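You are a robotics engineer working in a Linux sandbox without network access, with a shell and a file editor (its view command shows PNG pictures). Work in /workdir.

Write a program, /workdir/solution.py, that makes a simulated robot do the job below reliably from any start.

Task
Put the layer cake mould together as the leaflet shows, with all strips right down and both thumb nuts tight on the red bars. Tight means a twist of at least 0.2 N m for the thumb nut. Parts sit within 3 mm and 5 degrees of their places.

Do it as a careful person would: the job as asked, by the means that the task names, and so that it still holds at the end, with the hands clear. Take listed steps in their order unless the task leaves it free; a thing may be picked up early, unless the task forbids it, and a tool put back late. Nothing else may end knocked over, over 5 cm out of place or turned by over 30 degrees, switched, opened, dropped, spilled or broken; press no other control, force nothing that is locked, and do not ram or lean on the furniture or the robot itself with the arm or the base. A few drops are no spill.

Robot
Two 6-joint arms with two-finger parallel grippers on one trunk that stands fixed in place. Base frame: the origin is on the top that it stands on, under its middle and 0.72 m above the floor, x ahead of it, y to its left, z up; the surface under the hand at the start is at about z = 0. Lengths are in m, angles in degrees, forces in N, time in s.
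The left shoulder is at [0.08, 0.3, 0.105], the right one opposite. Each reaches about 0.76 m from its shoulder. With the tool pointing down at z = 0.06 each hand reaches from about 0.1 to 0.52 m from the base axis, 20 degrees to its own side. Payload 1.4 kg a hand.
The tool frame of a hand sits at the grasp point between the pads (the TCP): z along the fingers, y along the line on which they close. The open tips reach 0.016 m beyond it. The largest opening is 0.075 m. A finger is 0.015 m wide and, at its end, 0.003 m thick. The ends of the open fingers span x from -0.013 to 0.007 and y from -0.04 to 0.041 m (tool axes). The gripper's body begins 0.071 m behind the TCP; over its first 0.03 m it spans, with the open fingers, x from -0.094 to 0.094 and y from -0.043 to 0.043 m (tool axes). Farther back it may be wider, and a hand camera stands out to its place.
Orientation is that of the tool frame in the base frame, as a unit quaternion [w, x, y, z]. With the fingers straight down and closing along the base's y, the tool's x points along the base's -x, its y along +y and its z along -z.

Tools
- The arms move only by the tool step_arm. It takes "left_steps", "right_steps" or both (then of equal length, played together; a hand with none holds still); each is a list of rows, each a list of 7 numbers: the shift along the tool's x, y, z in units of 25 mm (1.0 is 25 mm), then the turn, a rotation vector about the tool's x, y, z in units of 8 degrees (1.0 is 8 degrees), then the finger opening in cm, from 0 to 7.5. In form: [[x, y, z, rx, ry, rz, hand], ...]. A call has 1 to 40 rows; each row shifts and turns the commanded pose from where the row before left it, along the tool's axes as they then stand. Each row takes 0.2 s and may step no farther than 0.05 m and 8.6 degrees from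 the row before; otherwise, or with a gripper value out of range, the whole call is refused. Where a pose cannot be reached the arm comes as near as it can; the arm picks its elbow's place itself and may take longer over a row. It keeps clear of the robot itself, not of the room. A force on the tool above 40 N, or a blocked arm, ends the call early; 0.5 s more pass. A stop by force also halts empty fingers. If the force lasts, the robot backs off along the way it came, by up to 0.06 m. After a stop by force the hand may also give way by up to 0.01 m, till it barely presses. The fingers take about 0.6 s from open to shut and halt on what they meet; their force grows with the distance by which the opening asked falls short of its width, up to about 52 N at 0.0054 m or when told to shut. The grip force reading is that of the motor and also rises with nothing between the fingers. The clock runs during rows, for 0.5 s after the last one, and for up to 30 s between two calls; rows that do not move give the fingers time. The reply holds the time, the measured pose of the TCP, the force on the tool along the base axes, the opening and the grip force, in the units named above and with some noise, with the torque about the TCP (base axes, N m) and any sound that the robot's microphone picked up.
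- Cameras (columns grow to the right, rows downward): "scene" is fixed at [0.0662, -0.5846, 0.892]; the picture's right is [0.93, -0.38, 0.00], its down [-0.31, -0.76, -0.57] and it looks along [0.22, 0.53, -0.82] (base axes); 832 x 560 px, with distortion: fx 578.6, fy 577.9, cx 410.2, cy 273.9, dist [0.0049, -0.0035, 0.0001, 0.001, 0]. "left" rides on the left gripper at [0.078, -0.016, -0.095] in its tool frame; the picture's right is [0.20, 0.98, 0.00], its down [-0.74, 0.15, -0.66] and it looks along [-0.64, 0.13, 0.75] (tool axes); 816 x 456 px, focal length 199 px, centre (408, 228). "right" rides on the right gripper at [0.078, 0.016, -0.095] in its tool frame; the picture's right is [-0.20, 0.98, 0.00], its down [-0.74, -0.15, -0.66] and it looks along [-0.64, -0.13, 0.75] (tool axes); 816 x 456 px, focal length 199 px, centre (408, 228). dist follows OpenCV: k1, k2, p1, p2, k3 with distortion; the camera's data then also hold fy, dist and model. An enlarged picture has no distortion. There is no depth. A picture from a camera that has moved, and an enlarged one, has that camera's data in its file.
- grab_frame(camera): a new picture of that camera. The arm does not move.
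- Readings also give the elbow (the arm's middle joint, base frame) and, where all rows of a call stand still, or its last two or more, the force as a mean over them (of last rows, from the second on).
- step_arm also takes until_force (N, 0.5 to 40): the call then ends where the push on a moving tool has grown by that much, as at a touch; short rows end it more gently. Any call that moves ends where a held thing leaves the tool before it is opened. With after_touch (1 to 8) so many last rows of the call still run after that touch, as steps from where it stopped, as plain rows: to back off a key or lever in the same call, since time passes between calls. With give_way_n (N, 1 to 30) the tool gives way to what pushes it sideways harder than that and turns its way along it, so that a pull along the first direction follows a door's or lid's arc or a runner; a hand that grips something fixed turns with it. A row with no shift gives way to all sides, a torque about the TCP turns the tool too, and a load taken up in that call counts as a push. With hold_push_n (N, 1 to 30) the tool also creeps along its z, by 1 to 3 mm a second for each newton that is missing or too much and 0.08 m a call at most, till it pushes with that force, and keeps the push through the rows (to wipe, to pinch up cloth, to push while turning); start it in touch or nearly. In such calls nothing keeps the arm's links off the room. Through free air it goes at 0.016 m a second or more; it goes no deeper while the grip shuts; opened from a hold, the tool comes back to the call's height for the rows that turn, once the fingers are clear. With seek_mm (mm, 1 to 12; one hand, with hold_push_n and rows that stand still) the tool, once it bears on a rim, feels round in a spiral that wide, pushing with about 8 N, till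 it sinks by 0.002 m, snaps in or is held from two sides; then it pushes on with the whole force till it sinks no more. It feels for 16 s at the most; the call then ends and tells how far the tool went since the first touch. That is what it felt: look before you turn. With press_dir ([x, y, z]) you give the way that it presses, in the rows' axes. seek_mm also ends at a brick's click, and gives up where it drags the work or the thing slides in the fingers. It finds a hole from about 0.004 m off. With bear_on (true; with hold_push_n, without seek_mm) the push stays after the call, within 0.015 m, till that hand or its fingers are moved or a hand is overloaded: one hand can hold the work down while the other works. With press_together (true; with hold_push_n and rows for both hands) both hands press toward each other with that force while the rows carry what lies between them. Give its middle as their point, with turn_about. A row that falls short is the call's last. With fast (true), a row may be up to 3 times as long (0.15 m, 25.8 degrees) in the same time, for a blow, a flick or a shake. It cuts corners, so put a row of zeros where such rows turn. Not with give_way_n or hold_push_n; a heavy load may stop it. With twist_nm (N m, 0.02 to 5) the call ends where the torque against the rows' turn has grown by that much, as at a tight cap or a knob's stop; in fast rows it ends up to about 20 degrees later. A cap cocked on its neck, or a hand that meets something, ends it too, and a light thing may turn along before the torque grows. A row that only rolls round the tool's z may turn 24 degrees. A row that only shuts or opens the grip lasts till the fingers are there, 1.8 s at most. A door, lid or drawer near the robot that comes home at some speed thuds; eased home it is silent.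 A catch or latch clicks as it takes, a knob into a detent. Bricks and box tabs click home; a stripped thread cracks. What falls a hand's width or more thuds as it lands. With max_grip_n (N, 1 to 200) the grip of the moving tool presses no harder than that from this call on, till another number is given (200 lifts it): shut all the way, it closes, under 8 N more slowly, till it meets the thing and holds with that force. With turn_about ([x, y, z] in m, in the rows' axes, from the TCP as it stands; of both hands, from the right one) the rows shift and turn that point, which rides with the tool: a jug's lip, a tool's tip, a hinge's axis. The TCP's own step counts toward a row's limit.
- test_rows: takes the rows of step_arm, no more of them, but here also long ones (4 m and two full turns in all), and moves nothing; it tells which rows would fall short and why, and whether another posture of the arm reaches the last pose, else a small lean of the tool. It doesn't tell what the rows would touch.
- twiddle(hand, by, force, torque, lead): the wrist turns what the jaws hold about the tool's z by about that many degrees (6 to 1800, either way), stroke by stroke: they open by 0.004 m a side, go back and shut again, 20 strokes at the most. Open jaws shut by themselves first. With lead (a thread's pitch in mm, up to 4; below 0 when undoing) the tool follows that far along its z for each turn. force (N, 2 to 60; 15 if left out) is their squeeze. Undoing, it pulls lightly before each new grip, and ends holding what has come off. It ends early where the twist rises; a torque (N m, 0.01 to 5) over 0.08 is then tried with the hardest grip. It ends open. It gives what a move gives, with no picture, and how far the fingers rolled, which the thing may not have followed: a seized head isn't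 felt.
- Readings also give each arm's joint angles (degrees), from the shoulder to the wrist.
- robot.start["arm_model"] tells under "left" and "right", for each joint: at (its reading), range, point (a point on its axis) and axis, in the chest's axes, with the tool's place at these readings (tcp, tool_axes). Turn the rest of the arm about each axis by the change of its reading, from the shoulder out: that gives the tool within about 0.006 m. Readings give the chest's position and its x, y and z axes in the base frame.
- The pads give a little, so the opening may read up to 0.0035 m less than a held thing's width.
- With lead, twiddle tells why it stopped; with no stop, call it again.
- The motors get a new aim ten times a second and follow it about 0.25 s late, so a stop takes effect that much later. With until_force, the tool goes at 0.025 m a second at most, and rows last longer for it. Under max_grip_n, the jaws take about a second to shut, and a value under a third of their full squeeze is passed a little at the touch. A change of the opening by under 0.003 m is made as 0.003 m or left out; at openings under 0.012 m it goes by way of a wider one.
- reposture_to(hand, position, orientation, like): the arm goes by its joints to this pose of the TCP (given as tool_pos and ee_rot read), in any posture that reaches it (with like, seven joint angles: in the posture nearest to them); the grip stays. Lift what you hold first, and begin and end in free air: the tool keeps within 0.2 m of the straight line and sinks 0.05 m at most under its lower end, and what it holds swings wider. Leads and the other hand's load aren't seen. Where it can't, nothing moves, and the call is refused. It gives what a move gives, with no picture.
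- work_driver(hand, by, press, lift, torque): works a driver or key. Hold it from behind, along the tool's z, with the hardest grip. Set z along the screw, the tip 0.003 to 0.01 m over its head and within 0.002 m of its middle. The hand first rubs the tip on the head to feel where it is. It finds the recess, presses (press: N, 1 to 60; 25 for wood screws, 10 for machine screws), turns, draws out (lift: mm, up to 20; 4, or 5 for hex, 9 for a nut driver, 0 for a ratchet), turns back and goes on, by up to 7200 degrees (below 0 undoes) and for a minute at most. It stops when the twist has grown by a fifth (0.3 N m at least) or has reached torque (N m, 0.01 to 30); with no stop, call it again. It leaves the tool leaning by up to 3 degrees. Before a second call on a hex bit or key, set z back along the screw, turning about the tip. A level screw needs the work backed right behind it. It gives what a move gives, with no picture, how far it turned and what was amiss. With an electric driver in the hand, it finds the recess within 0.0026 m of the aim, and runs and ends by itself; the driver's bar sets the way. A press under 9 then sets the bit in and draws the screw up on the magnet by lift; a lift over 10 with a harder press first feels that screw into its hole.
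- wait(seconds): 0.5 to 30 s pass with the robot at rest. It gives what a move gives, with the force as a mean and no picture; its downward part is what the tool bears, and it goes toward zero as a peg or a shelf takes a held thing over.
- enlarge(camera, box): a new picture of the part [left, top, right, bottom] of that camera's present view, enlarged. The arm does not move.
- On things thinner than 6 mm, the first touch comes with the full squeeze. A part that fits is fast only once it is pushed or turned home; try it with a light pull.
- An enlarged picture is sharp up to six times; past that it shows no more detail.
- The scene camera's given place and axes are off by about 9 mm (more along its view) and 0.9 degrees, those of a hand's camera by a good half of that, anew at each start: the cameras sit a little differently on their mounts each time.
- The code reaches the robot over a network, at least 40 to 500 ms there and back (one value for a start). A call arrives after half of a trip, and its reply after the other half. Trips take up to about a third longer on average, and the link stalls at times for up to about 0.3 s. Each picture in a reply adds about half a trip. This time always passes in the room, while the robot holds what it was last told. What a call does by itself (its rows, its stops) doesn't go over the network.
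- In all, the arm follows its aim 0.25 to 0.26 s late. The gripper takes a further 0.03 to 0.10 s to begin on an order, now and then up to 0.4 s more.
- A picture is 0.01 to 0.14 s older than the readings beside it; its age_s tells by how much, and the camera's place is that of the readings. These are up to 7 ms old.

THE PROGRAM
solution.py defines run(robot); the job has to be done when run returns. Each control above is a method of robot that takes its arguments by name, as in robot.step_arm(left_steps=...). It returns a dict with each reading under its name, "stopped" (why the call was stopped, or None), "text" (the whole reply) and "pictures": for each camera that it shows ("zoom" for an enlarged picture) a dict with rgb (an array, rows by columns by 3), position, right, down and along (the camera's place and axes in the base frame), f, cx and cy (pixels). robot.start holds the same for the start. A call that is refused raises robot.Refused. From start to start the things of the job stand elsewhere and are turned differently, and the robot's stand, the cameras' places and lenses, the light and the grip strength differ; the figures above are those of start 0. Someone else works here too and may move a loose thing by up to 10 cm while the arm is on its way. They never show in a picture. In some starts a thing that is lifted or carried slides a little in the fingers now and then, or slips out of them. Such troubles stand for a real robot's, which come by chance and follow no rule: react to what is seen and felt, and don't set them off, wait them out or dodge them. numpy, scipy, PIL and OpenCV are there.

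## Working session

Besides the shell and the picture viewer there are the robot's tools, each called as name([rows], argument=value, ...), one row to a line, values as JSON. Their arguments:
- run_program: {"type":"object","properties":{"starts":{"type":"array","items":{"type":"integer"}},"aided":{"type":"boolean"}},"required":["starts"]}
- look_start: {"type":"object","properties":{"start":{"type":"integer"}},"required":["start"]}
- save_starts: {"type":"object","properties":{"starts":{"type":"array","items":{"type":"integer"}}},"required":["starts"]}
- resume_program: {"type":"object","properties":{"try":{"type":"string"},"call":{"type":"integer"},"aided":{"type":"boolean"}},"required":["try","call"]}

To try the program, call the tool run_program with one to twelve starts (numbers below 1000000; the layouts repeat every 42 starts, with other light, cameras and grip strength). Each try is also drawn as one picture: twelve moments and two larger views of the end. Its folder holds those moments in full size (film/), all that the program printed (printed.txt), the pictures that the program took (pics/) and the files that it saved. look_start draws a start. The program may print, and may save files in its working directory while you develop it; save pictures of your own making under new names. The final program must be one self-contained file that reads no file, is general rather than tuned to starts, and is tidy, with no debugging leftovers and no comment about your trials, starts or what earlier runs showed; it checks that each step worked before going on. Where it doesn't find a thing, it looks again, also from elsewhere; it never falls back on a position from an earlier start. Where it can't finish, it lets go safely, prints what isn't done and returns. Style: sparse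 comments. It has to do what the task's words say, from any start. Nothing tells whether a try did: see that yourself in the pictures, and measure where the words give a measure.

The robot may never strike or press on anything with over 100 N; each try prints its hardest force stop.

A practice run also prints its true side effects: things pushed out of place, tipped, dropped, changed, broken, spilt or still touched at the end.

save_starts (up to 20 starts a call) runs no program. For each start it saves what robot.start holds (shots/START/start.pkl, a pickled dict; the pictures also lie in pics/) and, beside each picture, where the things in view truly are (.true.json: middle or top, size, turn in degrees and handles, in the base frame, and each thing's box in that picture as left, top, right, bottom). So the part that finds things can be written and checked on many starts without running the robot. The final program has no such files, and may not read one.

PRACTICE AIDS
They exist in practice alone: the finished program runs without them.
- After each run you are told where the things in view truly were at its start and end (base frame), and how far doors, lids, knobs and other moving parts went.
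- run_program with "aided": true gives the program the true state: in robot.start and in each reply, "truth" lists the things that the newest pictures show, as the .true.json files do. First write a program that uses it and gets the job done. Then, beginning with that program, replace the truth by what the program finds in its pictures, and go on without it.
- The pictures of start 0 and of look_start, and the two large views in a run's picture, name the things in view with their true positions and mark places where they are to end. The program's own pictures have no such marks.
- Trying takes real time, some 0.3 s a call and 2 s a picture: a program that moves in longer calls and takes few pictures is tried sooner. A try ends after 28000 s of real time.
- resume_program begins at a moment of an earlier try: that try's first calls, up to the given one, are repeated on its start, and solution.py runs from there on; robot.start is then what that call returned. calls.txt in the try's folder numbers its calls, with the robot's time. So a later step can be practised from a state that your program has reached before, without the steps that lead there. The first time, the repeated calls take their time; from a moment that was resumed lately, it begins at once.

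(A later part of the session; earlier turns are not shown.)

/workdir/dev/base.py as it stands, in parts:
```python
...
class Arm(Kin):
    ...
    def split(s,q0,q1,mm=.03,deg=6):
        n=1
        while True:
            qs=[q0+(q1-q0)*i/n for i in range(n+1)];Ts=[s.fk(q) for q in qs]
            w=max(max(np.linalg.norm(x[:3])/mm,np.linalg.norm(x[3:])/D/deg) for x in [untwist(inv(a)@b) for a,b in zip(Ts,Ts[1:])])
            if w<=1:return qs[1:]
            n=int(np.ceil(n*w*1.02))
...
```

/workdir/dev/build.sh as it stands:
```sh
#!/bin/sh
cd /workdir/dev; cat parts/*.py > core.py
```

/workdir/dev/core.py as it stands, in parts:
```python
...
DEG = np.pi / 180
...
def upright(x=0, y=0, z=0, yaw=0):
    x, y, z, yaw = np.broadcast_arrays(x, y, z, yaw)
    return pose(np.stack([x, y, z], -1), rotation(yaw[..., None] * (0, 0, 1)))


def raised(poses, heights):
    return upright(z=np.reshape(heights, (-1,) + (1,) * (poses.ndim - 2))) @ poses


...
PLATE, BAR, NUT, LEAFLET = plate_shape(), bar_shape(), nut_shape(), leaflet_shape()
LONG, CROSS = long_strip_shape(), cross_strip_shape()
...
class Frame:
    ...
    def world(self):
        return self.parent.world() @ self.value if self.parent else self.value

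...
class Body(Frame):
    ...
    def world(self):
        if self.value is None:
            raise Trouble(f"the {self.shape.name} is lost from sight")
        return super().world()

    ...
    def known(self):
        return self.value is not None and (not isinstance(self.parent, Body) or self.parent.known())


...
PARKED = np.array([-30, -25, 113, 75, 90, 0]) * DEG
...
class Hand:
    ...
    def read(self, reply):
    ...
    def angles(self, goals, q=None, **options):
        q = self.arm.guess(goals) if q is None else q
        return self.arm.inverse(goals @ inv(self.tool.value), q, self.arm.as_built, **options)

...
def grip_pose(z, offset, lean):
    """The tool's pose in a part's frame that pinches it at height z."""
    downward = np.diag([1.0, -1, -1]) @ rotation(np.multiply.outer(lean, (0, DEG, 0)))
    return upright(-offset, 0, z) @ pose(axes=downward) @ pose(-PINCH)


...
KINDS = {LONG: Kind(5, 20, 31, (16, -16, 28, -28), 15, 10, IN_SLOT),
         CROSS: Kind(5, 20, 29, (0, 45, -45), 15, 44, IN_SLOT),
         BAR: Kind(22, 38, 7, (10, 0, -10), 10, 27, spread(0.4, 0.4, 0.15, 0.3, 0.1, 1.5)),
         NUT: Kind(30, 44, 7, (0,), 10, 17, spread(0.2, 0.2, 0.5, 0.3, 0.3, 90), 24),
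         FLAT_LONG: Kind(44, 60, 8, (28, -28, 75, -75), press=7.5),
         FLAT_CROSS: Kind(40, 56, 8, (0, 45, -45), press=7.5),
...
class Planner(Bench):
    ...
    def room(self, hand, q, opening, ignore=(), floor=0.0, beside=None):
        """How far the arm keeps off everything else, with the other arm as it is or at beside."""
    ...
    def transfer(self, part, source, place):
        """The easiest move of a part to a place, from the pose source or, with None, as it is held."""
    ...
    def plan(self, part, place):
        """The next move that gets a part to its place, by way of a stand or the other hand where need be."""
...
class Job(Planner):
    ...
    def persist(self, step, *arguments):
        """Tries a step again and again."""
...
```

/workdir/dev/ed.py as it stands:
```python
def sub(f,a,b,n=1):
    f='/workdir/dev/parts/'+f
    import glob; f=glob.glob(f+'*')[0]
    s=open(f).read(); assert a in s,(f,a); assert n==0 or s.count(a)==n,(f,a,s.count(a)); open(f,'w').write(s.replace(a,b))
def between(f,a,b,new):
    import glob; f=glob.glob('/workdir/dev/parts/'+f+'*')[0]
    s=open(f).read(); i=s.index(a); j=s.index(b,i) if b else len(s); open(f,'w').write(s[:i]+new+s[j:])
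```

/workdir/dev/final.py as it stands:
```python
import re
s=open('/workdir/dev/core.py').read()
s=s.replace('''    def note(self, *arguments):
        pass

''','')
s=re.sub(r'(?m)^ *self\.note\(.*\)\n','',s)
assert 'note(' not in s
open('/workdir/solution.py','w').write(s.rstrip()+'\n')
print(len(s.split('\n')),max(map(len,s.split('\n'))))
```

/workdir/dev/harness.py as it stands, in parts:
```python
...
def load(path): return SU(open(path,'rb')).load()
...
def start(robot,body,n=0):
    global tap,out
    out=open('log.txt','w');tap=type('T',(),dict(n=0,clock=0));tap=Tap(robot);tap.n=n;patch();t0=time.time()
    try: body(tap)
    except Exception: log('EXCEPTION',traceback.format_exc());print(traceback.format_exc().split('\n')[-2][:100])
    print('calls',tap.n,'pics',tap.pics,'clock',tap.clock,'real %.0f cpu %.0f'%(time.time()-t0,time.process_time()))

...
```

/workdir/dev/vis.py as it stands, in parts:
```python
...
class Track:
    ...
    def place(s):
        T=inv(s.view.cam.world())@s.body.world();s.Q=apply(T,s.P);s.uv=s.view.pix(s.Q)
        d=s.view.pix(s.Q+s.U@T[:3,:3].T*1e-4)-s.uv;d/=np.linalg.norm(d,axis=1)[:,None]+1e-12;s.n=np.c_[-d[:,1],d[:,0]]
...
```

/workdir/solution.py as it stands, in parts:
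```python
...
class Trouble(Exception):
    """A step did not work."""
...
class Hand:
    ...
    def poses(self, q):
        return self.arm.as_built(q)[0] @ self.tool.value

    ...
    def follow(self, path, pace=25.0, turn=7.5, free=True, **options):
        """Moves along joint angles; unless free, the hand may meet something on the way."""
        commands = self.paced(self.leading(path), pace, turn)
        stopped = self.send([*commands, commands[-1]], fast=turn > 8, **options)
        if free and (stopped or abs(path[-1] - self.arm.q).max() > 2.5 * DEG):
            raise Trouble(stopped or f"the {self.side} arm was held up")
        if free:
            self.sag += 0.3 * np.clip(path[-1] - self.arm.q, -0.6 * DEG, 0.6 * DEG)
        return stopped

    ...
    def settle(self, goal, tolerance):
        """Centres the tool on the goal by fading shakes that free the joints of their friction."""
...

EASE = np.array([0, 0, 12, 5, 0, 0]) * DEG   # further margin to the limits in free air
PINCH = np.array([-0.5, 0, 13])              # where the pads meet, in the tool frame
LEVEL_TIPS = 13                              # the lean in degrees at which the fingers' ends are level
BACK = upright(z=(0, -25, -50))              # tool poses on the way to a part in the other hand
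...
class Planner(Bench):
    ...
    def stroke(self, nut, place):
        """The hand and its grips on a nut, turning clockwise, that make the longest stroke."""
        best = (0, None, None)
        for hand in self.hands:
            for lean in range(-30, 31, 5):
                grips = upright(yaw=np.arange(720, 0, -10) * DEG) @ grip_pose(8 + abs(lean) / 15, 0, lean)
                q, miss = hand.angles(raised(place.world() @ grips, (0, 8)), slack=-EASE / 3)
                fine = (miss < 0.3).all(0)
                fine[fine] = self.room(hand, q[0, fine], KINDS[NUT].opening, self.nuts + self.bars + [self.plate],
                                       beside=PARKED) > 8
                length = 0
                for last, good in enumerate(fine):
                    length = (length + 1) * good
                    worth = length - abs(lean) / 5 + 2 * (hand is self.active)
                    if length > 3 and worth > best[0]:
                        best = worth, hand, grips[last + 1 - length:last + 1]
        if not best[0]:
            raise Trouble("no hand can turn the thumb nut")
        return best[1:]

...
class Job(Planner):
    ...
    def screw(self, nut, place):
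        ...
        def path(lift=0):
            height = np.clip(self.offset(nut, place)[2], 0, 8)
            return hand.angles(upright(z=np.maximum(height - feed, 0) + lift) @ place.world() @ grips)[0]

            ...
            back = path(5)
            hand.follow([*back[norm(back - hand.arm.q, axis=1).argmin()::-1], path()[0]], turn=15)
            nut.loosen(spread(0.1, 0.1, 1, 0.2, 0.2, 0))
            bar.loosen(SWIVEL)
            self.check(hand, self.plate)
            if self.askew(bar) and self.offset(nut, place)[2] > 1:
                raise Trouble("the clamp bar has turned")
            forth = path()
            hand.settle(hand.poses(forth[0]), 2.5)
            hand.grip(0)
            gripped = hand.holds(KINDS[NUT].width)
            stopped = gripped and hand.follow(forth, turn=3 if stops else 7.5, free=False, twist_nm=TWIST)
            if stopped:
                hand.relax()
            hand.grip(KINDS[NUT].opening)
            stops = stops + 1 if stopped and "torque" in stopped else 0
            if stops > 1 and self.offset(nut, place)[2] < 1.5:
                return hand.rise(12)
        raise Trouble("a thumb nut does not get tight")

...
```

```bash
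cd /workdir/tmp; nproc; cat > p5.py <<'EOF'
from p2 import *
import core
def stroke(self, nut, place, slack):
    best = (0, None, None, None)
    for hand in self.hands:
        for ln in range(-30, 31, 5):
            grips = upright(yaw=np.arange(720, 0, -10) * DEG) @ grip_pose(8 + abs(ln) / 15, 0, ln)
            q, miss = hand.angles(raised(place.world() @ grips, (0, 8)), slack=slack)
            fine = (miss < 0.3).all(0)
            fine[fine] = self.room(hand, q[0, fine], KINDS[NUT].opening, self.nuts + self.bars + [self.plate], beside=PARKED) > 8
            length = 0
            for last, good in enumerate(fine):
                length = (length + 1) * good
                worth = length - abs(ln) / 5
                if length > 3 and worth > best[0]:
                    best = worth, hand, ln, q[0,last + 1 - length:last + 1]
    if not best[0]: return '  ***  '
    q=best[3]/DEG
    return '%s%2d l%3d sh%3.0f w%2.0f'%(best[1].side[0],len(q),best[2],q[:,1].max(),q[:,3].max())
for i in eval(sys.argv[1]):
    B=world(i);s=f'{i:2d} '
    for parts in (B.longs,B.crosses,B.bars):
        for p,pl in zip(parts,B.places[parts[0].shape]): p.parent,p.value=pl
    for n,pl in zip(B.nuts,B.places[NUT]):
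        s+=' || '
        for w in (5/3,5,7):
            s+=stroke(B,n,pl,-np.array([0,0,4,w,0,0])*DEG)+' | '
    print(s,flush=True)
EOF
(for k in 0 1 2; do OMP_NUM_THREADS=1 python p5.py "range($k,42,3)" > p5_$k.txt 2>&1 & done; wait); sort -n p5_?.txt
```

```text
2
 0  || l24 l  0 sh 28 w73 | l24 l  0 sh 28 w73 | l24 l  0 sh 28 w73 |  || r25 l  0 sh  4 w67 | r25 l  0 sh  4 w67 | r25 l  0 sh  4 w67 | 
 1  || r26 l  5 sh  8 w71 | r26 l  5 sh  8 w71 | r26 l  5 sh  8 w71 |  || r24 l  0 sh 32 w75 | r24 l  0 sh 32 w75 | r23 l -5 sh 27 w72 | 
 2  || l24 l  0 sh 10 w67 | l24 l  0 sh 10 w67 | l24 l  0 sh 10 w67 |  || l23 l  0 sh 34 w76 | l23 l -5 sh 29 w73 | l23 l -5 sh 29 w73 | 
 3  || l24 l  0 sh 14 w68 | l24 l  0 sh 14 w68 | l24 l  0 sh 14 w68 |  || l24 l  0 sh 28 w73 | l24 l  0 sh 28 w73 | l24 l  0 sh 28 w73 | 
 4  || r25 l  0 sh  7 w66 | r25 l  0 sh  7 w66 | r25 l  0 sh  7 w66 |  || r24 l  0 sh 35 w77 | r24 l -5 sh 29 w73 | r24 l -5 sh 29 w73 | 
 5  || l24 l  0 sh 14 w68 | l24 l  0 sh 14 w68 | l24 l  0 sh 14 w68 |  || l14 l 15 sh 12 w78 | l 9 l  0 sh -3 w67 | l 9 l  0 sh -3 w67 | 
 6  || r24 l  0 sh 30 w74 | r24 l  0 sh 30 w74 | r24 l  0 sh 30 w74 |  || r24 l  0 sh 11 w67 | r24 l  0 sh 11 w67 | r24 l  0 sh 11 w67 | 
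 7  || r23 l -5 sh 35 w75 | r23 l -5 sh 35 w75 | r17 l -5 sh 35 w74 |  || r25 l  0 sh  1 w67 | r25 l  0 sh  1 w67 | r25 l  0 sh  1 w67 | 
 8  || r24 l  0 sh 11 w67 | r24 l  0 sh 11 w67 | r24 l  0 sh 11 w67 |  || l25 l  0 sh 15 w68 | l25 l  0 sh 15 w68 | l25 l  0 sh 15 w68 | 
 9  || l16 l-10 sh 41 w79 | l16 l-20 sh 38 w76 | l14 l-15 sh 38 w74 |  || r24 l  0 sh 21 w70 | r24 l  0 sh 21 w70 | r24 l  0 sh 21 w70 | 
10  || l25 l  0 sh  5 w67 | l25 l  0 sh  5 w67 | l25 l  0 sh  5 w67 |  || l24 l  0 sh 28 w73 | l24 l  0 sh 28 w73 | l24 l  0 sh 28 w73 | 
11  || l25 l  0 sh  1 w68 | l25 l  0 sh  1 w68 | l25 l  0 sh  1 w68 |  || l24 l  0 sh 26 w72 | l24 l  0 sh 26 w72 | l24 l  0 sh 26 w72 | 
12  || l24 l  0 sh 27 w72 | l24 l  0 sh 27 w72 | l24 l  0 sh 27 w72 |  || l13 l-30 sh 48 w74 | l13 l-30 sh 48 w74 | l13 l-30 sh 48 w74 | 
13  || r24 l  0 sh 26 w72 | r24 l  0 sh 26 w72 | r24 l  0 sh 26 w72 |  || r25 l  0 sh  5 w67 | r25 l  0 sh  5 w67 | r25 l  0 sh  5 w67 | 
14  || r15 l-30 sh 47 w79 | r14 l-25 sh 45 w75 | r14 l-30 sh 43 w72 |  || r25 l  5 sh 33 w80 | r23 l  0 sh 27 w73 | r23 l  0 sh 27 w73 | 
15  || l18 l-10 sh 39 w79 | l16 l-15 sh 37 w76 | l16 l-25 sh 35 w73 |  || l24 l  0 sh 31 w75 | l24 l  0 sh 31 w75 | r24 l -5 sh 25 w72 | 
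16  || l26 l  5 sh  7 w70 | l26 l  5 sh  7 w70 | l26 l  5 sh  7 w70 |  || l24 l  0 sh 27 w72 | l24 l  0 sh 27 w72 | l24 l  0 sh 27 w72 | 
17  || l24 l  0 sh 17 w69 | l24 l  0 sh 17 w69 | l24 l  0 sh 17 w69 |  || r24 l  0 sh 29 w74 | r24 l  0 sh 29 w74 | r24 l  0 sh 29 w74 | 
18  || r24 l  0 sh 24 w71 | r24 l  0 sh 24 w71 | r24 l  0 sh 24 w71 |  || r27 l  5 sh -7 w72 | r27 l  5 sh -7 w72 | r27 l  5 sh -7 w72 | 
19  || r16 l-15 sh 40 w78 | r16 l-25 sh 38 w75 | r16 l-30 sh 37 w74 |  || r24 l  0 sh 16 w68 | r24 l  0 sh 16 w68 | r24 l  0 sh 16 w68 | 
20  || l15 l-30 sh 48 w78 | r14 l-25 sh 47 w76 | l13 l-25 sh 45 w73 |  || l24 l  0 sh 33 w76 | l24 l  0 sh 33 w76 | r24 l  0 sh 29 w74 | 
21  || r15 l-25 sh 46 w79 | r14 l-25 sh 44 w75 | r14 l-30 sh 42 w72 |  || r24 l  0 sh 28 w73 | r24 l  0 sh 28 w73 | r24 l  0 sh 28 w73 | 
22  || r26 l  5 sh  9 w71 | r26 l  5 sh  9 w71 | r26 l  5 sh  9 w71 |  || l24 l  0 sh 25 w72 | l24 l  0 sh 25 w72 | l24 l  0 sh 25 w72 | 
23  || l24 l  0 sh 32 w75 | l24 l  0 sh 32 w75 | l24 l -5 sh 27 w72 |  || l25 l  0 sh -7 w70 | l25 l  0 sh -7 w70 | l25 l  0 sh -7 w70 | 
24  || r26 l  0 sh-13 w74 | r26 l  0 sh-13 w74 | r26 l  0 sh-13 w74 |  || r24 l  0 sh 22 w70 | r24 l  0 sh 22 w70 | r24 l  0 sh 22 w70 | 
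25  || l14 l-25 sh 48 w77 | l14 l-30 sh 45 w72 | l14 l-30 sh 45 w72 |  || l24 l  0 sh 36 w78 | l24 l -5 sh 31 w74 | l24 l -5 sh 31 w74 | 
26  || l25 l  5 sh 30 w78 | l23 l  0 sh 25 w72 | l23 l  0 sh 25 w72 |  || l24 l  0 sh 21 w70 | l24 l  0 sh 21 w70 | l24 l  0 sh 21 w70 | 
27  || l24 l  0 sh 12 w67 | l24 l  0 sh 12 w67 | l24 l  0 sh 12 w67 |  || l24 l -5 sh 43 w79 | l16 l-10 sh 36 w76 | l16 l-20 sh 34 w73 | 
28  || r24 l  0 sh 23 w71 | r24 l  0 sh 23 w71 | r24 l  0 sh 23 w71 |  || l24 l  0 sh 30 w74 | l24 l  0 sh 30 w74 | l24 l  0 sh 30 w74 | 
29  || r24 l  0 sh 17 w69 | r24 l  0 sh 17 w69 | r24 l  0 sh 17 w69 |  || r21 l -5 sh 45 w80 | r16 l-15 sh 37 w76 | l15 l-20 sh 37 w73 | 
30  || l 8 l  0 sh  5 w66 | l 8 l  0 sh  5 w66 | l 8 l  0 sh  5 w66 |  || l24 l  0 sh 27 w72 | l24 l  0 sh 27 w72 | l24 l  0 sh 27 w72 | 
31  || l17 l-15 sh 39 w79 | l15 l-15 sh 38 w75 | l15 l-20 sh 36 w73 |  || l24 l  0 sh 17 w69 | l24 l  0 sh 17 w69 | l24 l  0 sh 17 w69 | 
32  || r16 l-30 sh 45 w79 | r14 l-25 sh 42 w73 | r14 l-25 sh 42 w73 |  || l24 l  0 sh 25 w72 | l24 l  0 sh 25 w72 | l24 l  0 sh 25 w72 | 
33  || r25 l  0 sh  1 w68 | r25 l  0 sh  1 w68 | r25 l  0 sh  1 w68 |  || r23 l -5 sh 34 w75 | r23 l -5 sh 34 w75 | r20 l -5 sh 34 w74 | 
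34  || l24 l  0 sh 17 w69 | l24 l  0 sh 17 w69 | l24 l  0 sh 17 w69 |  || l24 l -5 sh 43 w79 | l16 l-15 sh 35 w75 | l16 l-20 sh 34 w73 | 
35  || r25 l  0 sh 11 w67 | r25 l  0 sh 11 w67 | r25 l  0 sh 11 w67 |  || r24 l -5 sh 41 w78 | r16 l-10 sh 35 w75 | r16 l-15 sh 33 w74 | 
36  || l24 l  0 sh 16 w69 | l24 l  0 sh 16 w69 | l24 l  0 sh 16 w69 |  || l15 l-25 sh 45 w78 | l15 l-30 sh 43 w76 | l14 l-30 sh 41 w72 | 
37  || r17 l -5 sh 12 w69 | r17 l -5 sh 12 w69 | r17 l -5 sh 12 w69 |  || l24 l  0 sh 29 w73 | l24 l  0 sh 29 w73 | l24 l  0 sh 29 w73 | 
38  || l23 l -5 sh 42 w79 | l17 l-20 sh 35 w76 | l16 l-20 sh 34 w74 |  || l24 l  0 sh 27 w73 | l24 l  0 sh 27 w73 | l24 l  0 sh 27 w73 | 
39  || l24 l  0 sh 25 w72 | l24 l  0 sh 25 w72 | l24 l  0 sh 25 w72 |  || l18 l-10 sh 38 w80 | l16 l-15 sh 37 w76 | l16 l-25 sh 35 w74 | 
40  || r24 l  0 sh 23 w71 | r24 l  0 sh 23 w71 | r24 l  0 sh 23 w71 |  || r25 l  0 sh -8 w71 | r25 l  0 sh -8 w71 | r25 l  0 sh -8 w71 | 
41  || l24 l  0 sh 37 w78 | l23 l -5 sh 31 w74 | l23 l -5 sh 31 w74 |  || l25 l  0 sh 10 w67 | l25 l  0 sh 10 w67 | l25 l  0 sh 10 w67 | 
```

```bash
cd /workdir; grep -l "held up" runs/0[456]*/log.txt | head -30; echo; ls runs/061_start104 runs/060_start104 2>/dev/null | head -20
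```

```text
runs/045_start37/log.txt
runs/045_start38/log.txt
runs/062_start116/log.txt
runs/063_start116/log.txt

runs/060_start104:
calls.txt
film
film.png
pics
printed.txt
solution.py
```

```bash
cd /workdir/tmp; cat > p6.py <<'EOF'
from p2 import *
lim=float(sys.argv[2])
for i in eval(sys.argv[1]):
    B=world(i);s=f'{i:2d} ';t0=time.time()
    for h in B.hands: h.arm.high[3]=lim*DEG
    for parts in (B.longs,B.crosses,B.bars,B.nuts):
        parts=[p for p in parts if p.known()];places=list(B.places[parts[0].shape]) if parts else [];s+='||'
        while parts:
            costs=np.array([[B.transfer(p,p.world(),pl).cost for pl in places] for p in parts])
            rows,cols=linear_sum_assignment(np.minimum(costs,20));c=costs[rows,cols];h=c.argmin() if parts[0].shape is CROSS else c.argmax()
            part,place=parts.pop(rows[h]),places.pop(cols[h])
            for k in range(3):
                m=B.plan(part,place)
                if m.cost==np.inf: s+=' ***';part.parent,part.value=place;break
                kind=KINDS[part.shape]
                q=np.vstack([m.hand.angles(raised(part.world()@m.grip,(0,kind.rise)))[0],m.hand.angles(raised(m.place.world()@m.grip,(0,kind.hover)))[0]])/DEG
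                w=q[:,3].argmax()
                s+=' %.1f'%m.cost+('[%.0f/%.0f]'%(q[w,3],q[w,1]) if q[w,3]>77 else '')
                part.parent,part.value=m.place
                if m.place.base is place.base and norm(m.place.value[:3,3]-place.value[:3,3])<1: break
                s+='>'
    print(s,'%.0f'%(time.time()-t0),flush=True)
EOF
(for k in 0 1; do OMP_NUM_THREADS=1 timeout 560 python p6.py "range($k,42,2)" 83 > p6_$k.txt 2>&1 & done; wait); sort -n p6_?.txt; cat ../runs/060_start104/printed.txt | head; grep -n "held up" -B6 ../runs/045_start3[78]/log.txt | cut -c1-220 | head -40
```

```text
 0 || 1.1 0.7 0.7 0.7|| 0.7 0.7 1.9|| 1.0 0.7|| 1.5 0.8 44
 1 || 2.0 1.6 1.6 1.0|| 0.6 0.6 0.7|| 0.8 0.7|| 4.8 1.7 44
 2 || 0.6 0.6 0.6 0.6|| 0.8 0.8 1.2|| 2.7 0.9|| 1.2 0.8 52
 3 || 0.6 0.6 0.6 0.6|| 0.7 0.8 2.2|| 1.6 1.0|| 0.9 0.8 54
 4 || 0.9 0.6 0.6 0.6|| 0.6 0.6 0.7|| 0.9 0.8|| 1.9 1.0 59
 5 || 0.8 0.7 0.6 0.6|| 1.1 1.1 1.4|| 4.1 1.5|| 1.2 0.7 60
 6 || 2.2 1.6 1.1 0.9|| 0.6 0.6 0.6|| 0.7 0.7|| 2.2 1.1 46
 7 || 1.3 0.9 0.9 0.9|| 0.6 0.6 0.7|| 0.8 0.7|| 2.4 1.1 44
 8 || 0.9 0.7 0.6 0.6|| 0.6 0.7 0.9|| 1.3 0.7|| 2.4 1.0 57
 9 || 3.7[78/59] 1.5 1.1 0.7|| 0.6 0.7 1.6|| 1.6 0.7|| 3.8 1.5 45
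10 || 0.6 0.6 0.6 0.6|| 1.0 1.1 1.9|| 2.1 1.6|| 1.1 0.8 41
11 || 0.6 0.6 0.6 0.6|| 1.0 1.0 1.3|| 2.9 1.5|| 0.8 0.7 47
12 || 1.1 0.9 0.7 0.7|| 1.5 2.4 4.3|| 6.0 1.4|| 2.7 0.8 46
13 || 1.9 1.3 0.9 0.6|| 0.6 0.7 0.7|| 0.7 0.7|| 1.4 0.9 53
14 || 3.0 2.3 1.5 1.1|| 0.7 0.8 1.7|| 2.7 0.7|| 2.4 1.7 45
15 || 0.8 0.6 0.6 0.6|| 0.7 1.3 3.7|| 4.1[79/53] 0.7|| 1.2 0.8 51
16 || 0.6 0.6 0.6 0.6|| 0.9 1.0 1.4|| 4.0 3.4|| 0.8 0.7 45
17 || 0.7 0.6 0.6 0.6|| 0.8 1.6 2.0|| 2.5 0.8|| 1.7 0.7 45
18 || 1.7 0.8 0.7 0.6|| 0.7 0.7 0.7|| 0.9 0.7|| 1.9 1.0 56
19 || 3.0[78/54] 2.5 1.5 1.0|| 0.6 0.6 1.0|| 1.4 0.7|| 4.2 1.9 38
20 || 1.6 0.9 0.7 0.6|| 0.7 0.8 3.5|| 2.7 0.7|| 2.9 0.9 47
21 || 2.6 1.6 1.1 0.9|| 0.7 0.8 1.4|| 2.2 0.8|| 3.8 0.9 48
Once more: the left arm was held up
../runs/045_start37/log.txt-286-[ 186  288.4]   follow left miss [-0.98  0.54 -0.19 -0.17 -0.86 -0.86] [ 0.78  1.6  -0.96  0.13 -0.26 -0.1 ] F [-0.1  1.8 -2.2] gap 42.8
../runs/045_start37/log.txt-287-[ 186  288.4] REFUSED reposture_to it found no way there; nothing moved
../runs/045_start37/log.txt-288-[ 187  296.5]   follow left miss [-0.08 -0.48  0.26 -0.9   0.72 -0.43] [-3.92 -1.64  1.91  0.74 -0.89  0.28] F [-0.4  3.6 -3. ] gap 42.8
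../runs/045_start37/log.txt-289-[ 187  296.5]   swing left [ 63.84  -8.19 105.89  50.64 124.82 -98.82] miss [-0.08 -0.48  0.26 -0.9   0.72 -0.43] sag [-0.14 -0.12 -0.09 -0.07 -0.04 -0.19]
../runs/045_start37/log.txt-290-[ 188  297.5]   follow left miss [ 0.05 -0.2   0.16 -0.68  0.52 -0.02] [-1.84 -1.36  0.99  0.51 -0.58  0.36] F [ 1.4 -3.5  2. ] gap 42.8
../runs/045_start37/log.txt-291-[ 189  299.1]   swing right [25.92 35.44 38.   82.53 29.28 -6.21] miss [-0.04  0.41 -0.5   1.15 -0.21 -0.21] sag [0. 0. 0. 0. 0. 0.]
../runs/045_start37/log.txt:292:[ 190  300.2] PRINT Once more: the right arm was held up
--
../runs/045_start38/log.txt-423-[ 281  538.1] TEXT reposture_to None ['stops so far: 1']
../runs/045_start38/log.txt-424-[ 281  538.1]   swing right [ 67.21 -31.08 124.8   78.    90.36 -30.97] miss [-0.4  -0.57  0.   -0.11 -0.22 -0.17] sag [0. 0. 0. 0. 0. 0.]
../runs/045_start38/log.txt-425-[ 282  539.4] TEXT step_arm None ['stops so far: 1']
../runs/045_start38/log.txt-426-[ 282  539.4]   follow right miss [0.   0.32 0.01 0.01 0.07 0.13] [-0.09  0.05 -0.63  0.1  -0.33 -0.12] F [-1.3  0.7 -2.2] gap 56.2
../runs/045_start38/log.txt-427-[ 283  539.4]   confirm right cross strip blur 1.8 sup 0.75 chi 1 moved [-0.15 -0.08 -0.03  0.07  0.02 -0.1 ] c0.75/209
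../runs/045_start38/log.txt-428-[ 284  542.7] TEXT step_arm None ["right hand out of reach, approached as far as the arm can: row 8 (row 8: the arm would meet the robot's body; short by 0.008 m and 6.0 degrees)", 'stops 
../runs/045_start38/log.txt:429:[ 284  542.7] PRINT Once more: the right arm was held up
../runs/045_start38/log.txt-430-[ 284  542.7] SNAPSHOT recover
../runs/045_start38/log.txt-431-[ 285  544.0] TEXT step_arm None ['stops so far: 1']
../runs/045_start38/log.txt-432-[ 286  545.7] TEXT step_arm None ['stops so far: 1']
../runs/045_start38/log.txt-433-[ 286  545.7] SNAPSHOT install
../runs/045_start38/log.txt-434-[ 286  545.7] plan FLAT_CROSS 6.23 right lean 30 [ 6.07 -0.   19.51] to
../runs/045_start38/log.txt-435-[ 287  547.1] TEXT step_arm None ['right hand out of reach, approached as far as the arm can: row 1 (row 1: joint 4 at its end (1 is at the shoulder); short by 0.018 m and 7.0 degrees)', '
../runs/045_start38/log.txt:436:[ 287  547.1] PRINT Once more: the right arm was held up
--
../runs/045_start38/log.txt-444-[ 291  552.6] TEXT reposture_to None ['stops so far: 1']
../runs/045_start38/log.txt-445-[ 291  552.6]   swing right [ 67.09 -31.09 124.81  78.    90.35 -30.98] miss [-0.4  -0.4   0.03 -0.18 -0.16 -0.18] sag [0. 0. 0. 0. 0. 0.]
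../runs/045_start38/log.txt-446-[ 292  553.9] TEXT step_arm None ['stops so far: 1']
../runs/045_start38/log.txt-447-[ 292  553.9]   follow right miss [ 0.08  0.21  0.11 -0.01  0.06  0.01] [-0.29 -0.2  -0.81  0.1  -0.3   0.08] F [-0.6  0.5 -1.7] gap 56.2
../runs/045_start38/log.txt-448-[ 293  553.9]   confirm right cross strip blur 1.9 sup 0.76 chi 0 moved [-0.03  0.06  0.02  0.07  0.01 -0.08] c0.76/209
../runs/045_start38/log.txt-449-[ 294  557.0] TEXT step_arm None ["right hand out of reach, approached as far as the arm can: row 8 (row 8: the arm would meet the robot's body; short by 0.008 m and 6.0 degrees)", 'stops 
../runs/045_start38/log.txt:450:[ 294  557.0] PRINT Once more: the right arm was held up
../runs/045_start38/log.txt-451-[ 294  557.0] SNAPSHOT recover
../runs/045_start38/log.txt-452-[ 295  558.3] TEXT step_arm None ['stops so far: 1']
../runs/045_start38/log.txt-453-[ 296  559.9] TEXT step_arm None ['stops so far: 1']
../runs/045_start38/log.txt-454-[ 296  559.9] SNAPSHOT install
../runs/045_start38/log.txt-455-[ 296  559.9] plan FLAT_CROSS 6.27 right lean 30 [ 6.07 -0.   19.51] to
../runs/045_start38/log.txt-456-[ 297  561.3] TEXT step_arm None ['right hand out of reach, approached as far as the arm can: row 1 (row 1: joint 4 at its end (1 is at the shoulder); short by 0.008 m and 2.0 degrees)', '
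../runs/045_start38/log.txt:457:[ 297  561.3] PRINT Once more: the right arm was held up
--
../runs/045_start38/log.txt-465-[ 301  566.7] TEXT reposture_to None ['stops so far: 1']
../runs/045_start38/log.txt-466-[ 301  566.7]   swing right [ 67.   -31.11 124.81  78.    90.26 -31.01] miss [-0.09 -0.49 -0.06 -0.11  0.04 -0.01] sag [0. 0. 0. 0. 0. 0.]
```

```bash
cd /workdir; cat > tmp/st.py <<'EOF'
import glob,re,numpy as np
rows=[]
for f in sorted(glob.glob('runs/0[345]*/log.txt')):
    L=open(f).read().split('\n');m=[];e=[]
    for i,l in enumerate(L):
        if '] bar clamp bar off' in l:
            for k in range(1,4):
                if i+k<len(L) and ' settle ' in L[i+k]:
                    v=np.array(re.findall(r'\[([^\]]*)\]',L[i+k])[1].split(),float);m.append(np.hypot(*v[:2]));break
    if m: rows.append((f,len(m),np.median(m),max(m),sum(x>3 for x in m),sum(x>4 for x in m)))
for r in rows: print('%s n%d med %.1f max %.1f >3:%d >4:%d'%r)
EOF
python tmp/st.py | tail -70
```

```text
runs/036_start14/log.txt n29 med 1.4 max 2.2 >3:0 >4:0
runs/036_start19/log.txt n29 med 1.2 max 2.6 >3:0 >4:0
runs/036_start27/log.txt n27 med 1.2 max 2.1 >3:0 >4:0
runs/036_start28/log.txt n22 med 0.9 max 1.9 >3:0 >4:0
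runs/036_start30/log.txt n45 med 0.8 max 2.0 >3:0 >4:0
runs/036_start31/log.txt n25 med 1.0 max 2.2 >3:0 >4:0
runs/036_start32/log.txt n27 med 1.0 max 1.7 >3:0 >4:0
runs/036_start33/log.txt n22 med 0.8 max 2.1 >3:0 >4:0
runs/036_start35/log.txt n25 med 0.8 max 1.5 >3:0 >4:0
runs/047_start67/log.txt n27 med 0.7 max 3.4 >3:1 >4:0
runs/047_start71/log.txt n11 med 0.7 max 1.5 >3:0 >4:0
runs/051_start71/log.txt n12 med 1.1 max 1.8 >3:0 >4:0
runs/052_start71/log.txt n11 med 0.8 max 1.2 >3:0 >4:0
runs/059_start97/log.txt n22 med 1.2 max 2.0 >3:0 >4:0
```

```bash
cd /workdir/dev; cat > /tmp/e.py <<'EOF'
from ed import *
sub('g','''EASE = np.array([0, 0, 12, 5, 0, 0]) * DEG   # further margin to the limits in free air
''','''EASE = np.array([0, 0, 12, 5, 0, 0]) * DEG   # further margin to the limits in free air
SPARE = np.array([0, 0, 4, 6, 0, 0]) * DEG   # and in turning a nut
''')
sub('g','slack=-EASE / 3)','slack=-SPARE)')
sub('e','''        if free and (stopped or abs(path[-1] - self.arm.q).max() > 2.5 * DEG):
''','''        if not stopped and 75 * DEG < self.arm.q[3] < path[-1][3] - 2.5 * DEG:
            self.arm.high[3] = min(self.arm.high[3], self.arm.q[3] - 2 * DEG)   # the wrist has met its end
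        if free and (stopped or abs(path[-1] - self.arm.q).max() > 2.5 * DEG):
''')
sub('h','''            hand.settle(hand.poses(forth[0]), 2.5)
''','''            hand.settle(hand.poses(forth[0]), 2.5)
            if norm(hand.miss(forth[0])[:2]) > 5:
                raise Trouble("the fingers don't get to the thumb nut")
''')
EOF
PYTHONPATH=/workdir/dev python /tmp/e.py; ./build.sh; diff -r parts parts_060; cat /workdir/runs/062_start116/solution.py; echo ----; cat /workdir/runs/063_start116/solution.py
```

```text
diff -r parts/e_arm.py parts_060/e_arm.py
197,198d196
<         if not stopped and 75 * DEG < self.arm.q[3] < path[-1][3] - 2.5 * DEG:
<             self.arm.high[3] = min(self.arm.high[3], self.arm.q[3] - 2 * DEG)   # the wrist has met its end
diff -r parts/g_plan.py parts_060/g_plan.py
4d3
< SPARE = np.array([0, 0, 4, 6, 0, 0]) * DEG   # and in turning a nut
212c211
<                 q, miss = hand.angles(raised(place.world() @ grips, (0, 8)), slack=-SPARE)
---
>                 q, miss = hand.angles(raised(place.world() @ grips, (0, 8)), slack=-EASE / 3)
diff -r parts/h_job.py parts_060/h_job.py
382,383d381
<             if norm(hand.miss(forth[0])[:2]) > 5:
<                 raise Trouble("the fingers don't get to the thumb nut")
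import sys; sys.path.insert(0,'/workdir/dev')
import harness as H, core
def run(robot): H.start(robot,core.run)
----
import sys,os,re; sys.path.insert(0,'/workdir/dev')
import harness as H, core, numpy as np
from core import *
def body(robot):
    job=H.load('/workdir/runs/062_start116/state0401.pkl')
    sd=Hand.send
    def send(h,commands,*a,**k):
        t=H.tap.clock;r=sd(h,commands,*a,**k);c=np.array(commands)
        if h.side=='right': H.log('SEND n%d dt%.1f'%(len(c),H.tap.clock-t),'cmd',h.command/DEG,'c-q',(h.command-h.arm.q)/DEG,'sag',h.sag/DEG,'min3 %.1f'%(c[:,2].min()/DEG),'j3',H.tap.last['right_joint angles'][2])
        return r
    Hand.send=send
    H.log('limits',job.hands[1].arm.low/DEG,job.hands[1].arm.high/DEG)
    job.screw(*job.snap)
def run(robot): H.start(robot,body,401)
```

```bash
cd /workdir/dev; cat > /tmp/e.py <<'EOF'
from ed import *
sub('e','''        if not stopped and 75 * DEG < self.arm.q[3] < path[-1][3] - 2.5 * DEG:
            self.arm.high[3] = min(self.arm.high[3], self.arm.q[3] - 2 * DEG)   # the wrist has met its end
        if free and (stopped or abs(path[-1] - self.arm.q).max() > 2.5 * DEG):
''','''        if free and (stopped or abs(path[-1] - self.arm.q).max() > 2.5 * DEG):
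            if not stopped and 78 * DEG < self.arm.q[3] < path[-1][3] - 2 * DEG:   # the wrist has met its end
                self.arm.high[3] = min(self.arm.high[3], self.arm.q[3] - DEG)
''')
EOF
PYTHONPATH=/workdir/dev python /tmp/e.py; ./build.sh; cd ../tmp; sed -i 's/for w in (5\/3,5,7)/for w in (6,12)/' p5.py; (for k in 0 1; do OMP_NUM_THREADS=1 python p5.py "range($k,42,2)" > p5_$k.txt 2>&1 & done; wait); sort -n p5_[01].txt | awk '{print}' | grep -E "\*\*\*|[lr] [0-9] l|[lr]1[0-4] l"
cat > /workdir/solution.py <<'EOF'
import sys,os,re; sys.path.insert(0,'/workdir/dev')
import harness as H, core, numpy as np
from core import *
def body(robot):
    job=H.load('/workdir/runs/062_start116/state0401.pkl')
    job.persist(job.screw,*job.snap)
def run(robot): H.start(robot,body,401)
EOF
```

```text
 5  || l24 l  0 sh 14 w68 | l24 l  0 sh 14 w68 |  || l 9 l  0 sh -3 w67 | l 9 l  0 sh -3 w67 | 
 9  || l16 l-25 sh 37 w75 | l14 l-25 sh 34 w68 |  || r24 l  0 sh 21 w70 | r23 l -5 sh 16 w69 | 
12  || l24 l  0 sh 27 w72 | l19 l -5 sh 21 w69 |  || l13 l-30 sh 48 w74 | l12 l-30 sh 44 w66 | 
14  || r14 l-30 sh 43 w72 | r12 l-25 sh 41 w68 |  || r23 l  0 sh 27 w73 | r19 l -5 sh 22 w69 | 
15  || l16 l-20 sh 36 w74 | l14 l-25 sh 32 w67 |  || l24 l  0 sh 31 w75 | l17 l-15 sh 20 w69 | 
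19  || r16 l-25 sh 38 w75 | r14 l-25 sh 35 w68 |  || r24 l  0 sh 16 w68 | r24 l  0 sh 16 w68 | 
20  || l13 l-25 sh 45 w73 | l13 l-30 sh 42 w68 |  || r24 l  0 sh 29 w74 | r17 l -5 sh 24 w69 | 
21  || r14 l-25 sh 44 w75 | r13 l-30 sh 39 w67 |  || r24 l  0 sh 28 w73 | r18 l -5 sh 23 w69 | 
25  || l14 l-30 sh 45 w72 | l12 l-30 sh 40 w64 |  || l24 l -5 sh 31 w74 | l16 l-15 sh 24 w69 | 
27  || l24 l  0 sh 12 w67 | l24 l  0 sh 12 w67 |  || l16 l-15 sh 35 w75 | l14 l-20 sh 32 w68 | 
29  || r24 l  0 sh 17 w69 | r24 l  0 sh 17 w69 |  || r16 l-20 sh 36 w75 | l13 l-20 sh 35 w69 | 
30  || l 8 l  0 sh  5 w66 | l 8 l  0 sh  5 w66 |  || l24 l  0 sh 27 w72 | l19 l -5 sh 21 w69 | 
32  || r14 l-25 sh 42 w73 | r14 l-30 sh 40 w69 |  || l24 l  0 sh 25 w72 | l20 l -5 sh 20 w69 | 
34  || l24 l  0 sh 17 w69 | l24 l  0 sh 17 w69 |  || l16 l-15 sh 35 w75 | l14 l-20 sh 32 w68 | 
35  || r25 l  0 sh 11 w67 | r25 l  0 sh 11 w67 |  || r16 l-10 sh 35 w75 | r14 l-20 sh 30 w67 | 
36  || l24 l  0 sh 16 w69 | l24 l  0 sh 16 w69 |  || l14 l-25 sh 43 w75 | l13 l-30 sh 38 w66 | 
38  || l16 l-15 sh 35 w75 | l14 l-20 sh 32 w69 |  || l24 l  0 sh 27 w73 | l18 l -5 sh 22 w69 | 
39  || l24 l  0 sh 25 w72 | l20 l -5 sh 20 w69 |  || l16 l-20 sh 36 w75 | l14 l-25 sh 32 w67 | 
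```

resume_program(try="062_start116", call=401, aided=true)

```text
start 116: the program ran to its end; ended at 867 s after 109 calls; force stops 0; side effects: none; picture: runs/066_start116/film.png
truly, at the start (base frame, m): mould base plate middle [0.399, 0.051, 0.039], turned 121.0 degrees; long mould strip middle [0.2, 0.388, 0.031], turned -108.0 degrees; long mould strip middle [0.238, 0.375, 0.031], turned -108.0 degrees; long mould strip middle [0.276, 0.363, 0.031], turned -108.0 degrees; long mould strip middle [0.314, 0.35, 0.031], turned -108.0 degrees; cross mould strip middle [0.114, -0.136, 0.029], turned -79.0 degrees; cross mould strip middle [0.153, -0.128, 0.029], turned -79.0 degrees; cross mould strip middle [0.192, -0.121, 0.029], turned -79.0 degrees; clamp bar middle [0.378, -0.243, 0.008], turned -91.0 degrees; clamp bar middle [0.46, -0.222, 0.008], turned -113.0 degrees; thumb nut middle [0.468, 0.263, 0.008], turned -41.0 degrees; thumb nut middle [0.425, 0.396, 0.008], turned -56.0 degrees; long strip holder middle [0.257, 0.369, 0.011], turned -108.0 degrees; sieve middle [0.67, -0.39, 0.046], turned -100.0 degrees; leaflet middle [0.666, 0.145, 0.133], turned -92.0 degrees; cross strip holder middle [0.153, -0.128, 0.011], turned -79.0 degrees
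truly, at the end (base frame, m): mould base plate middle [0.399, 0.051, 0.039], turned 120.0 degrees; long mould strip middle [0.341, 0.016, 0.031], turned 120.0 degrees; long mould strip middle [0.458, 0.084, 0.031], turned 120.0 degrees; long mould strip middle [0.379, 0.038, 0.031], turned 120.0 degrees; long mould strip middle [0.418, 0.061, 0.031], turned 120.0 degrees; cross mould strip middle [0.399, 0.05, 0.033], turned 30.0 degrees; cross mould strip middle [0.427, 0.003, 0.033], turned -150.0 degrees; cross mould strip middle [0.371, 0.098, 0.033], turned 30.0 degrees; clamp bar middle [0.355, 0.127, 0.055], turned -150.0 degrees; clamp bar middle [0.443, -0.026, 0.055], turned -149.0 degrees; thumb nut middle [0.443, -0.025, 0.071], turned -122.0 degrees; thumb nut middle [0.425, 0.396, 0.008], turned -56.0 degrees; long strip holder middle [0.256, 0.369, 0.011], turned -108.0 degrees; leaflet middle [0.666, 0.145, 0.133], turned -92.0 degrees; cross strip holder middle [0.153, -0.128, 0.011], turned -79.0 degrees; sieve middle [0.67, -0.39, 0.046], turned -100.0 degrees
calls 510 pics 17 clock 867.1 real 370 cpu 12
```

```bash
cd /workdir; grep -E "PRINT|plan stroke|TEXT|TRUTH|settle|stroke thumb" runs/066_start116/log.txt | cut -c1-170; cd dev; python final.py; cd ..; python -m py_compile solution.py && diff solution.py dev/solution_060.py
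```

```text
[ 401    0.0] plan stroke right 16 lean 20
[ 410  637.3] stroke thumb nut off [-0.19  0.13  7.26  0.17  0.2   0.06] F [-9.  -2.9 -4.1] gap 44.2 truth [0.444, -0.025, 0.078] -92.0 0 [0.07, 0.086]
[ 412  643.3]   settle right [-0.27  0.5  -0.35  0.11  0.09 -0.06]
[ 417  654.0] stroke thumb nut off [-0.22  0.11  6.77  0.2   0.33  0.06] F [-7.8 -3.9 -3.6] gap 43.8 truth [0.444, -0.025, 0.078] 119.0 0 [0.07, 0.086]
[ 418  657.5]   settle right [ 0.31  0.07  1.99 -0.19  0.13  0.26]
[ 423  668.3] stroke thumb nut off [-0.25  0.09  6.29  0.19  0.52  0.06] F [-8.1 -3.  -1.8] gap 44.5 truth [0.444, -0.025, 0.077] -30.0 0 [0.069, 0.085]
[ 424  671.8]   settle right [ 0.44  1.59  2.29 -0.69  0.04  0.06]
[ 429  682.9] stroke thumb nut off [-0.26  0.06  5.87  0.11  0.69  0.06] F [-7.8 -3.2 -3.2] gap 43.8 truth [0.444, -0.025, 0.077] 179.0 0 [0.069, 0.085]
[ 431  688.8]   settle right [-0.59 -0.9  -2.48  0.17 -0.12 -0.09]
[ 436  699.6] stroke thumb nut off [-0.3   0.03  5.36 -0.    0.82  0.06] F [-8.1 -2.9 -3.9] gap 43.8 truth [0.444, -0.025, 0.076] 29.0 0 [0.068, 0.084]
[ 437  702.9]   settle right [ 0.6  -0.82  2.75 -0.3  -0.01 -0.01]
[ 442  713.7] stroke thumb nut off [-0.33  0.01  4.8   0.07  0.85  0.06] F [-7.4 -2.6 -2.2] gap 44.5 truth [0.444, -0.025, 0.076] -120.0 0 [0.068, 0.084]
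[ 443  717.1]   settle right [ 1.08 -0.04  1.36 -0.21  0.03  0.15]
[ 448  727.8] stroke thumb nut off [-0.39  0.02  4.31  0.08  0.96  0.06] F [-6.6 -4.1 -3.1] gap 43.8 truth [0.444, -0.025, 0.075] 90.0 0 [0.067, 0.083]
[ 450  733.8]   settle right [ 1.41 -0.46  0.69 -0.17  0.1   0.01]
[ 455  744.6] stroke thumb nut off [-0.48  0.    3.76 -0.1   1.02  0.06] F [-7.7 -3.6 -3.3] gap 44.2 truth [0.444, -0.025, 0.075] -61.0 0 [0.067, 0.083]
[ 456  748.0]   settle right [-0.35  1.12 -1.24 -0.21 -0.09  0.03]
[ 461  758.8] stroke thumb nut off [-0.57 -0.03  3.19 -0.22  1.13  0.07] F [-11.7  -4.9  -4.8] gap 44.5 truth [0.444, -0.025, 0.074] 150.0 0 [0.066, 0.082]
[ 462  762.3]   settle right [ 0.2  -0.14  0.61 -0.21  0.02 -0.1 ]
[ 467  773.1] stroke thumb nut off [-0.64 -0.01  2.69 -0.21  1.15  0.07] F [-6.5 -3.2 -2.8] gap 43.8 truth [0.444, -0.025, 0.074] -1.0 0 [0.066, 0.082]
[ 468  776.3]   settle right [ 0.03 -0.76  0.66 -0.12  0.01 -0.01]
[ 473  787.1] stroke thumb nut off [-0.72 -0.    2.09 -0.18  1.21  0.06] F [-7.6 -4.1 -2.5] gap 44.2 truth [0.444, -0.025, 0.073] -151.0 0 [0.065, 0.081]
[ 474  790.5]   settle right [ 1.34 -0.03  2.99 -0.45  0.02  0.11]
[ 479  801.3] stroke thumb nut off [-0.81  0.02  1.52 -0.28  1.28  0.07] F [-1.6 -0.5  1. ] gap 44.5 truth [0.444, -0.025, 0.073] 61.0 0 [0.065, 0.081]
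[ 480  804.6]   settle right [-0.16  0.2  -0.74 -0.12 -0.05 -0.04]
[ 485  815.4] stroke thumb nut off [-0.94  0.04  0.95 -0.31  1.31  0.07] F [-6.9 -3.9 -2.8] gap 43.8 truth [0.444, -0.025, 0.072] -89.0 0 [0.064, 0.08]
[ 486  818.6]   settle right [-0.21  1.71  0.31 -0.47  0.04 -0.11]
[ 491  829.5] stroke thumb nut off [-0.99  0.    0.38 -0.31  1.34  0.07] F [-7.3 -3.5 -2.3] gap 44.2 truth [0.444, -0.025, 0.072] 119.0 0 [0.064, 0.08]
[ 492  832.8]   settle right [ 0.98  0.08 -0.14 -0.22  0.06  0.1 ]
[ 497  843.6] stroke thumb nut off [-1.05  0.02 -0.23 -0.22  1.43  0.06] F [-5.  -2.7 -1.7] gap 44.5 truth [0.444, -0.025, 0.071] -30.0 0 [0.063, 0.079]
[ 497  843.6]   settle right [-1.26 -0.29 -3.38  0.82 -0.51  0.05]
[ 499  850.1] TEXT step_arm stopped in row 13 (right hand): the torque grew by the amount asked; the commanded pose is now the measured one []
[ 503  854.8] stroke thumb nut off [-1.11  0.09 -0.56 -0.15  1.62  0.06] F [-2.5 -0.8 -0.6] gap 43.8 truth [0.444, -0.025, 0.071] -116.0 0 [0.063, 0.079]
[ 505  860.5]   settle right [ 1.15  0.85  2.86 -0.48  0.18 -0.65]
[ 507  863.4] TEXT step_arm stopped in row 4 (right hand): the torque grew by the amount asked; the commanded pose is now the measured one []
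1892 120
834,835d833
<             if not stopped and 78 * DEG < self.arm.q[3] < path[-1][3] - 2 * DEG:   # the wrist has met its end
<                 self.arm.high[3] = min(self.arm.high[3], self.arm.q[3] - DEG)
1151d1148
< SPARE = np.array([0, 0, 4, 6, 0, 0]) * DEG   # and in turning a nut
1359c1356
<                 q, miss = hand.angles(raised(place.world() @ grips, (0, 8)), slack=-SPARE)
---
>                 q, miss = hand.angles(raised(place.world() @ grips, (0, 8)), slack=-EASE / 3)
1793,1794d1789
<             if norm(hand.miss(forth[0])[:2]) > 5:
<                 raise Trouble("the fingers don't get to the thumb nut")
```

```bash
cd /workdir; cp solution.py dev/solution_067.py; cp -r dev/parts dev/parts_067; grep -c "" solution.py; grep -nE "open\(|harness|truth|note\(" solution.py | head
```

```text
1891
```

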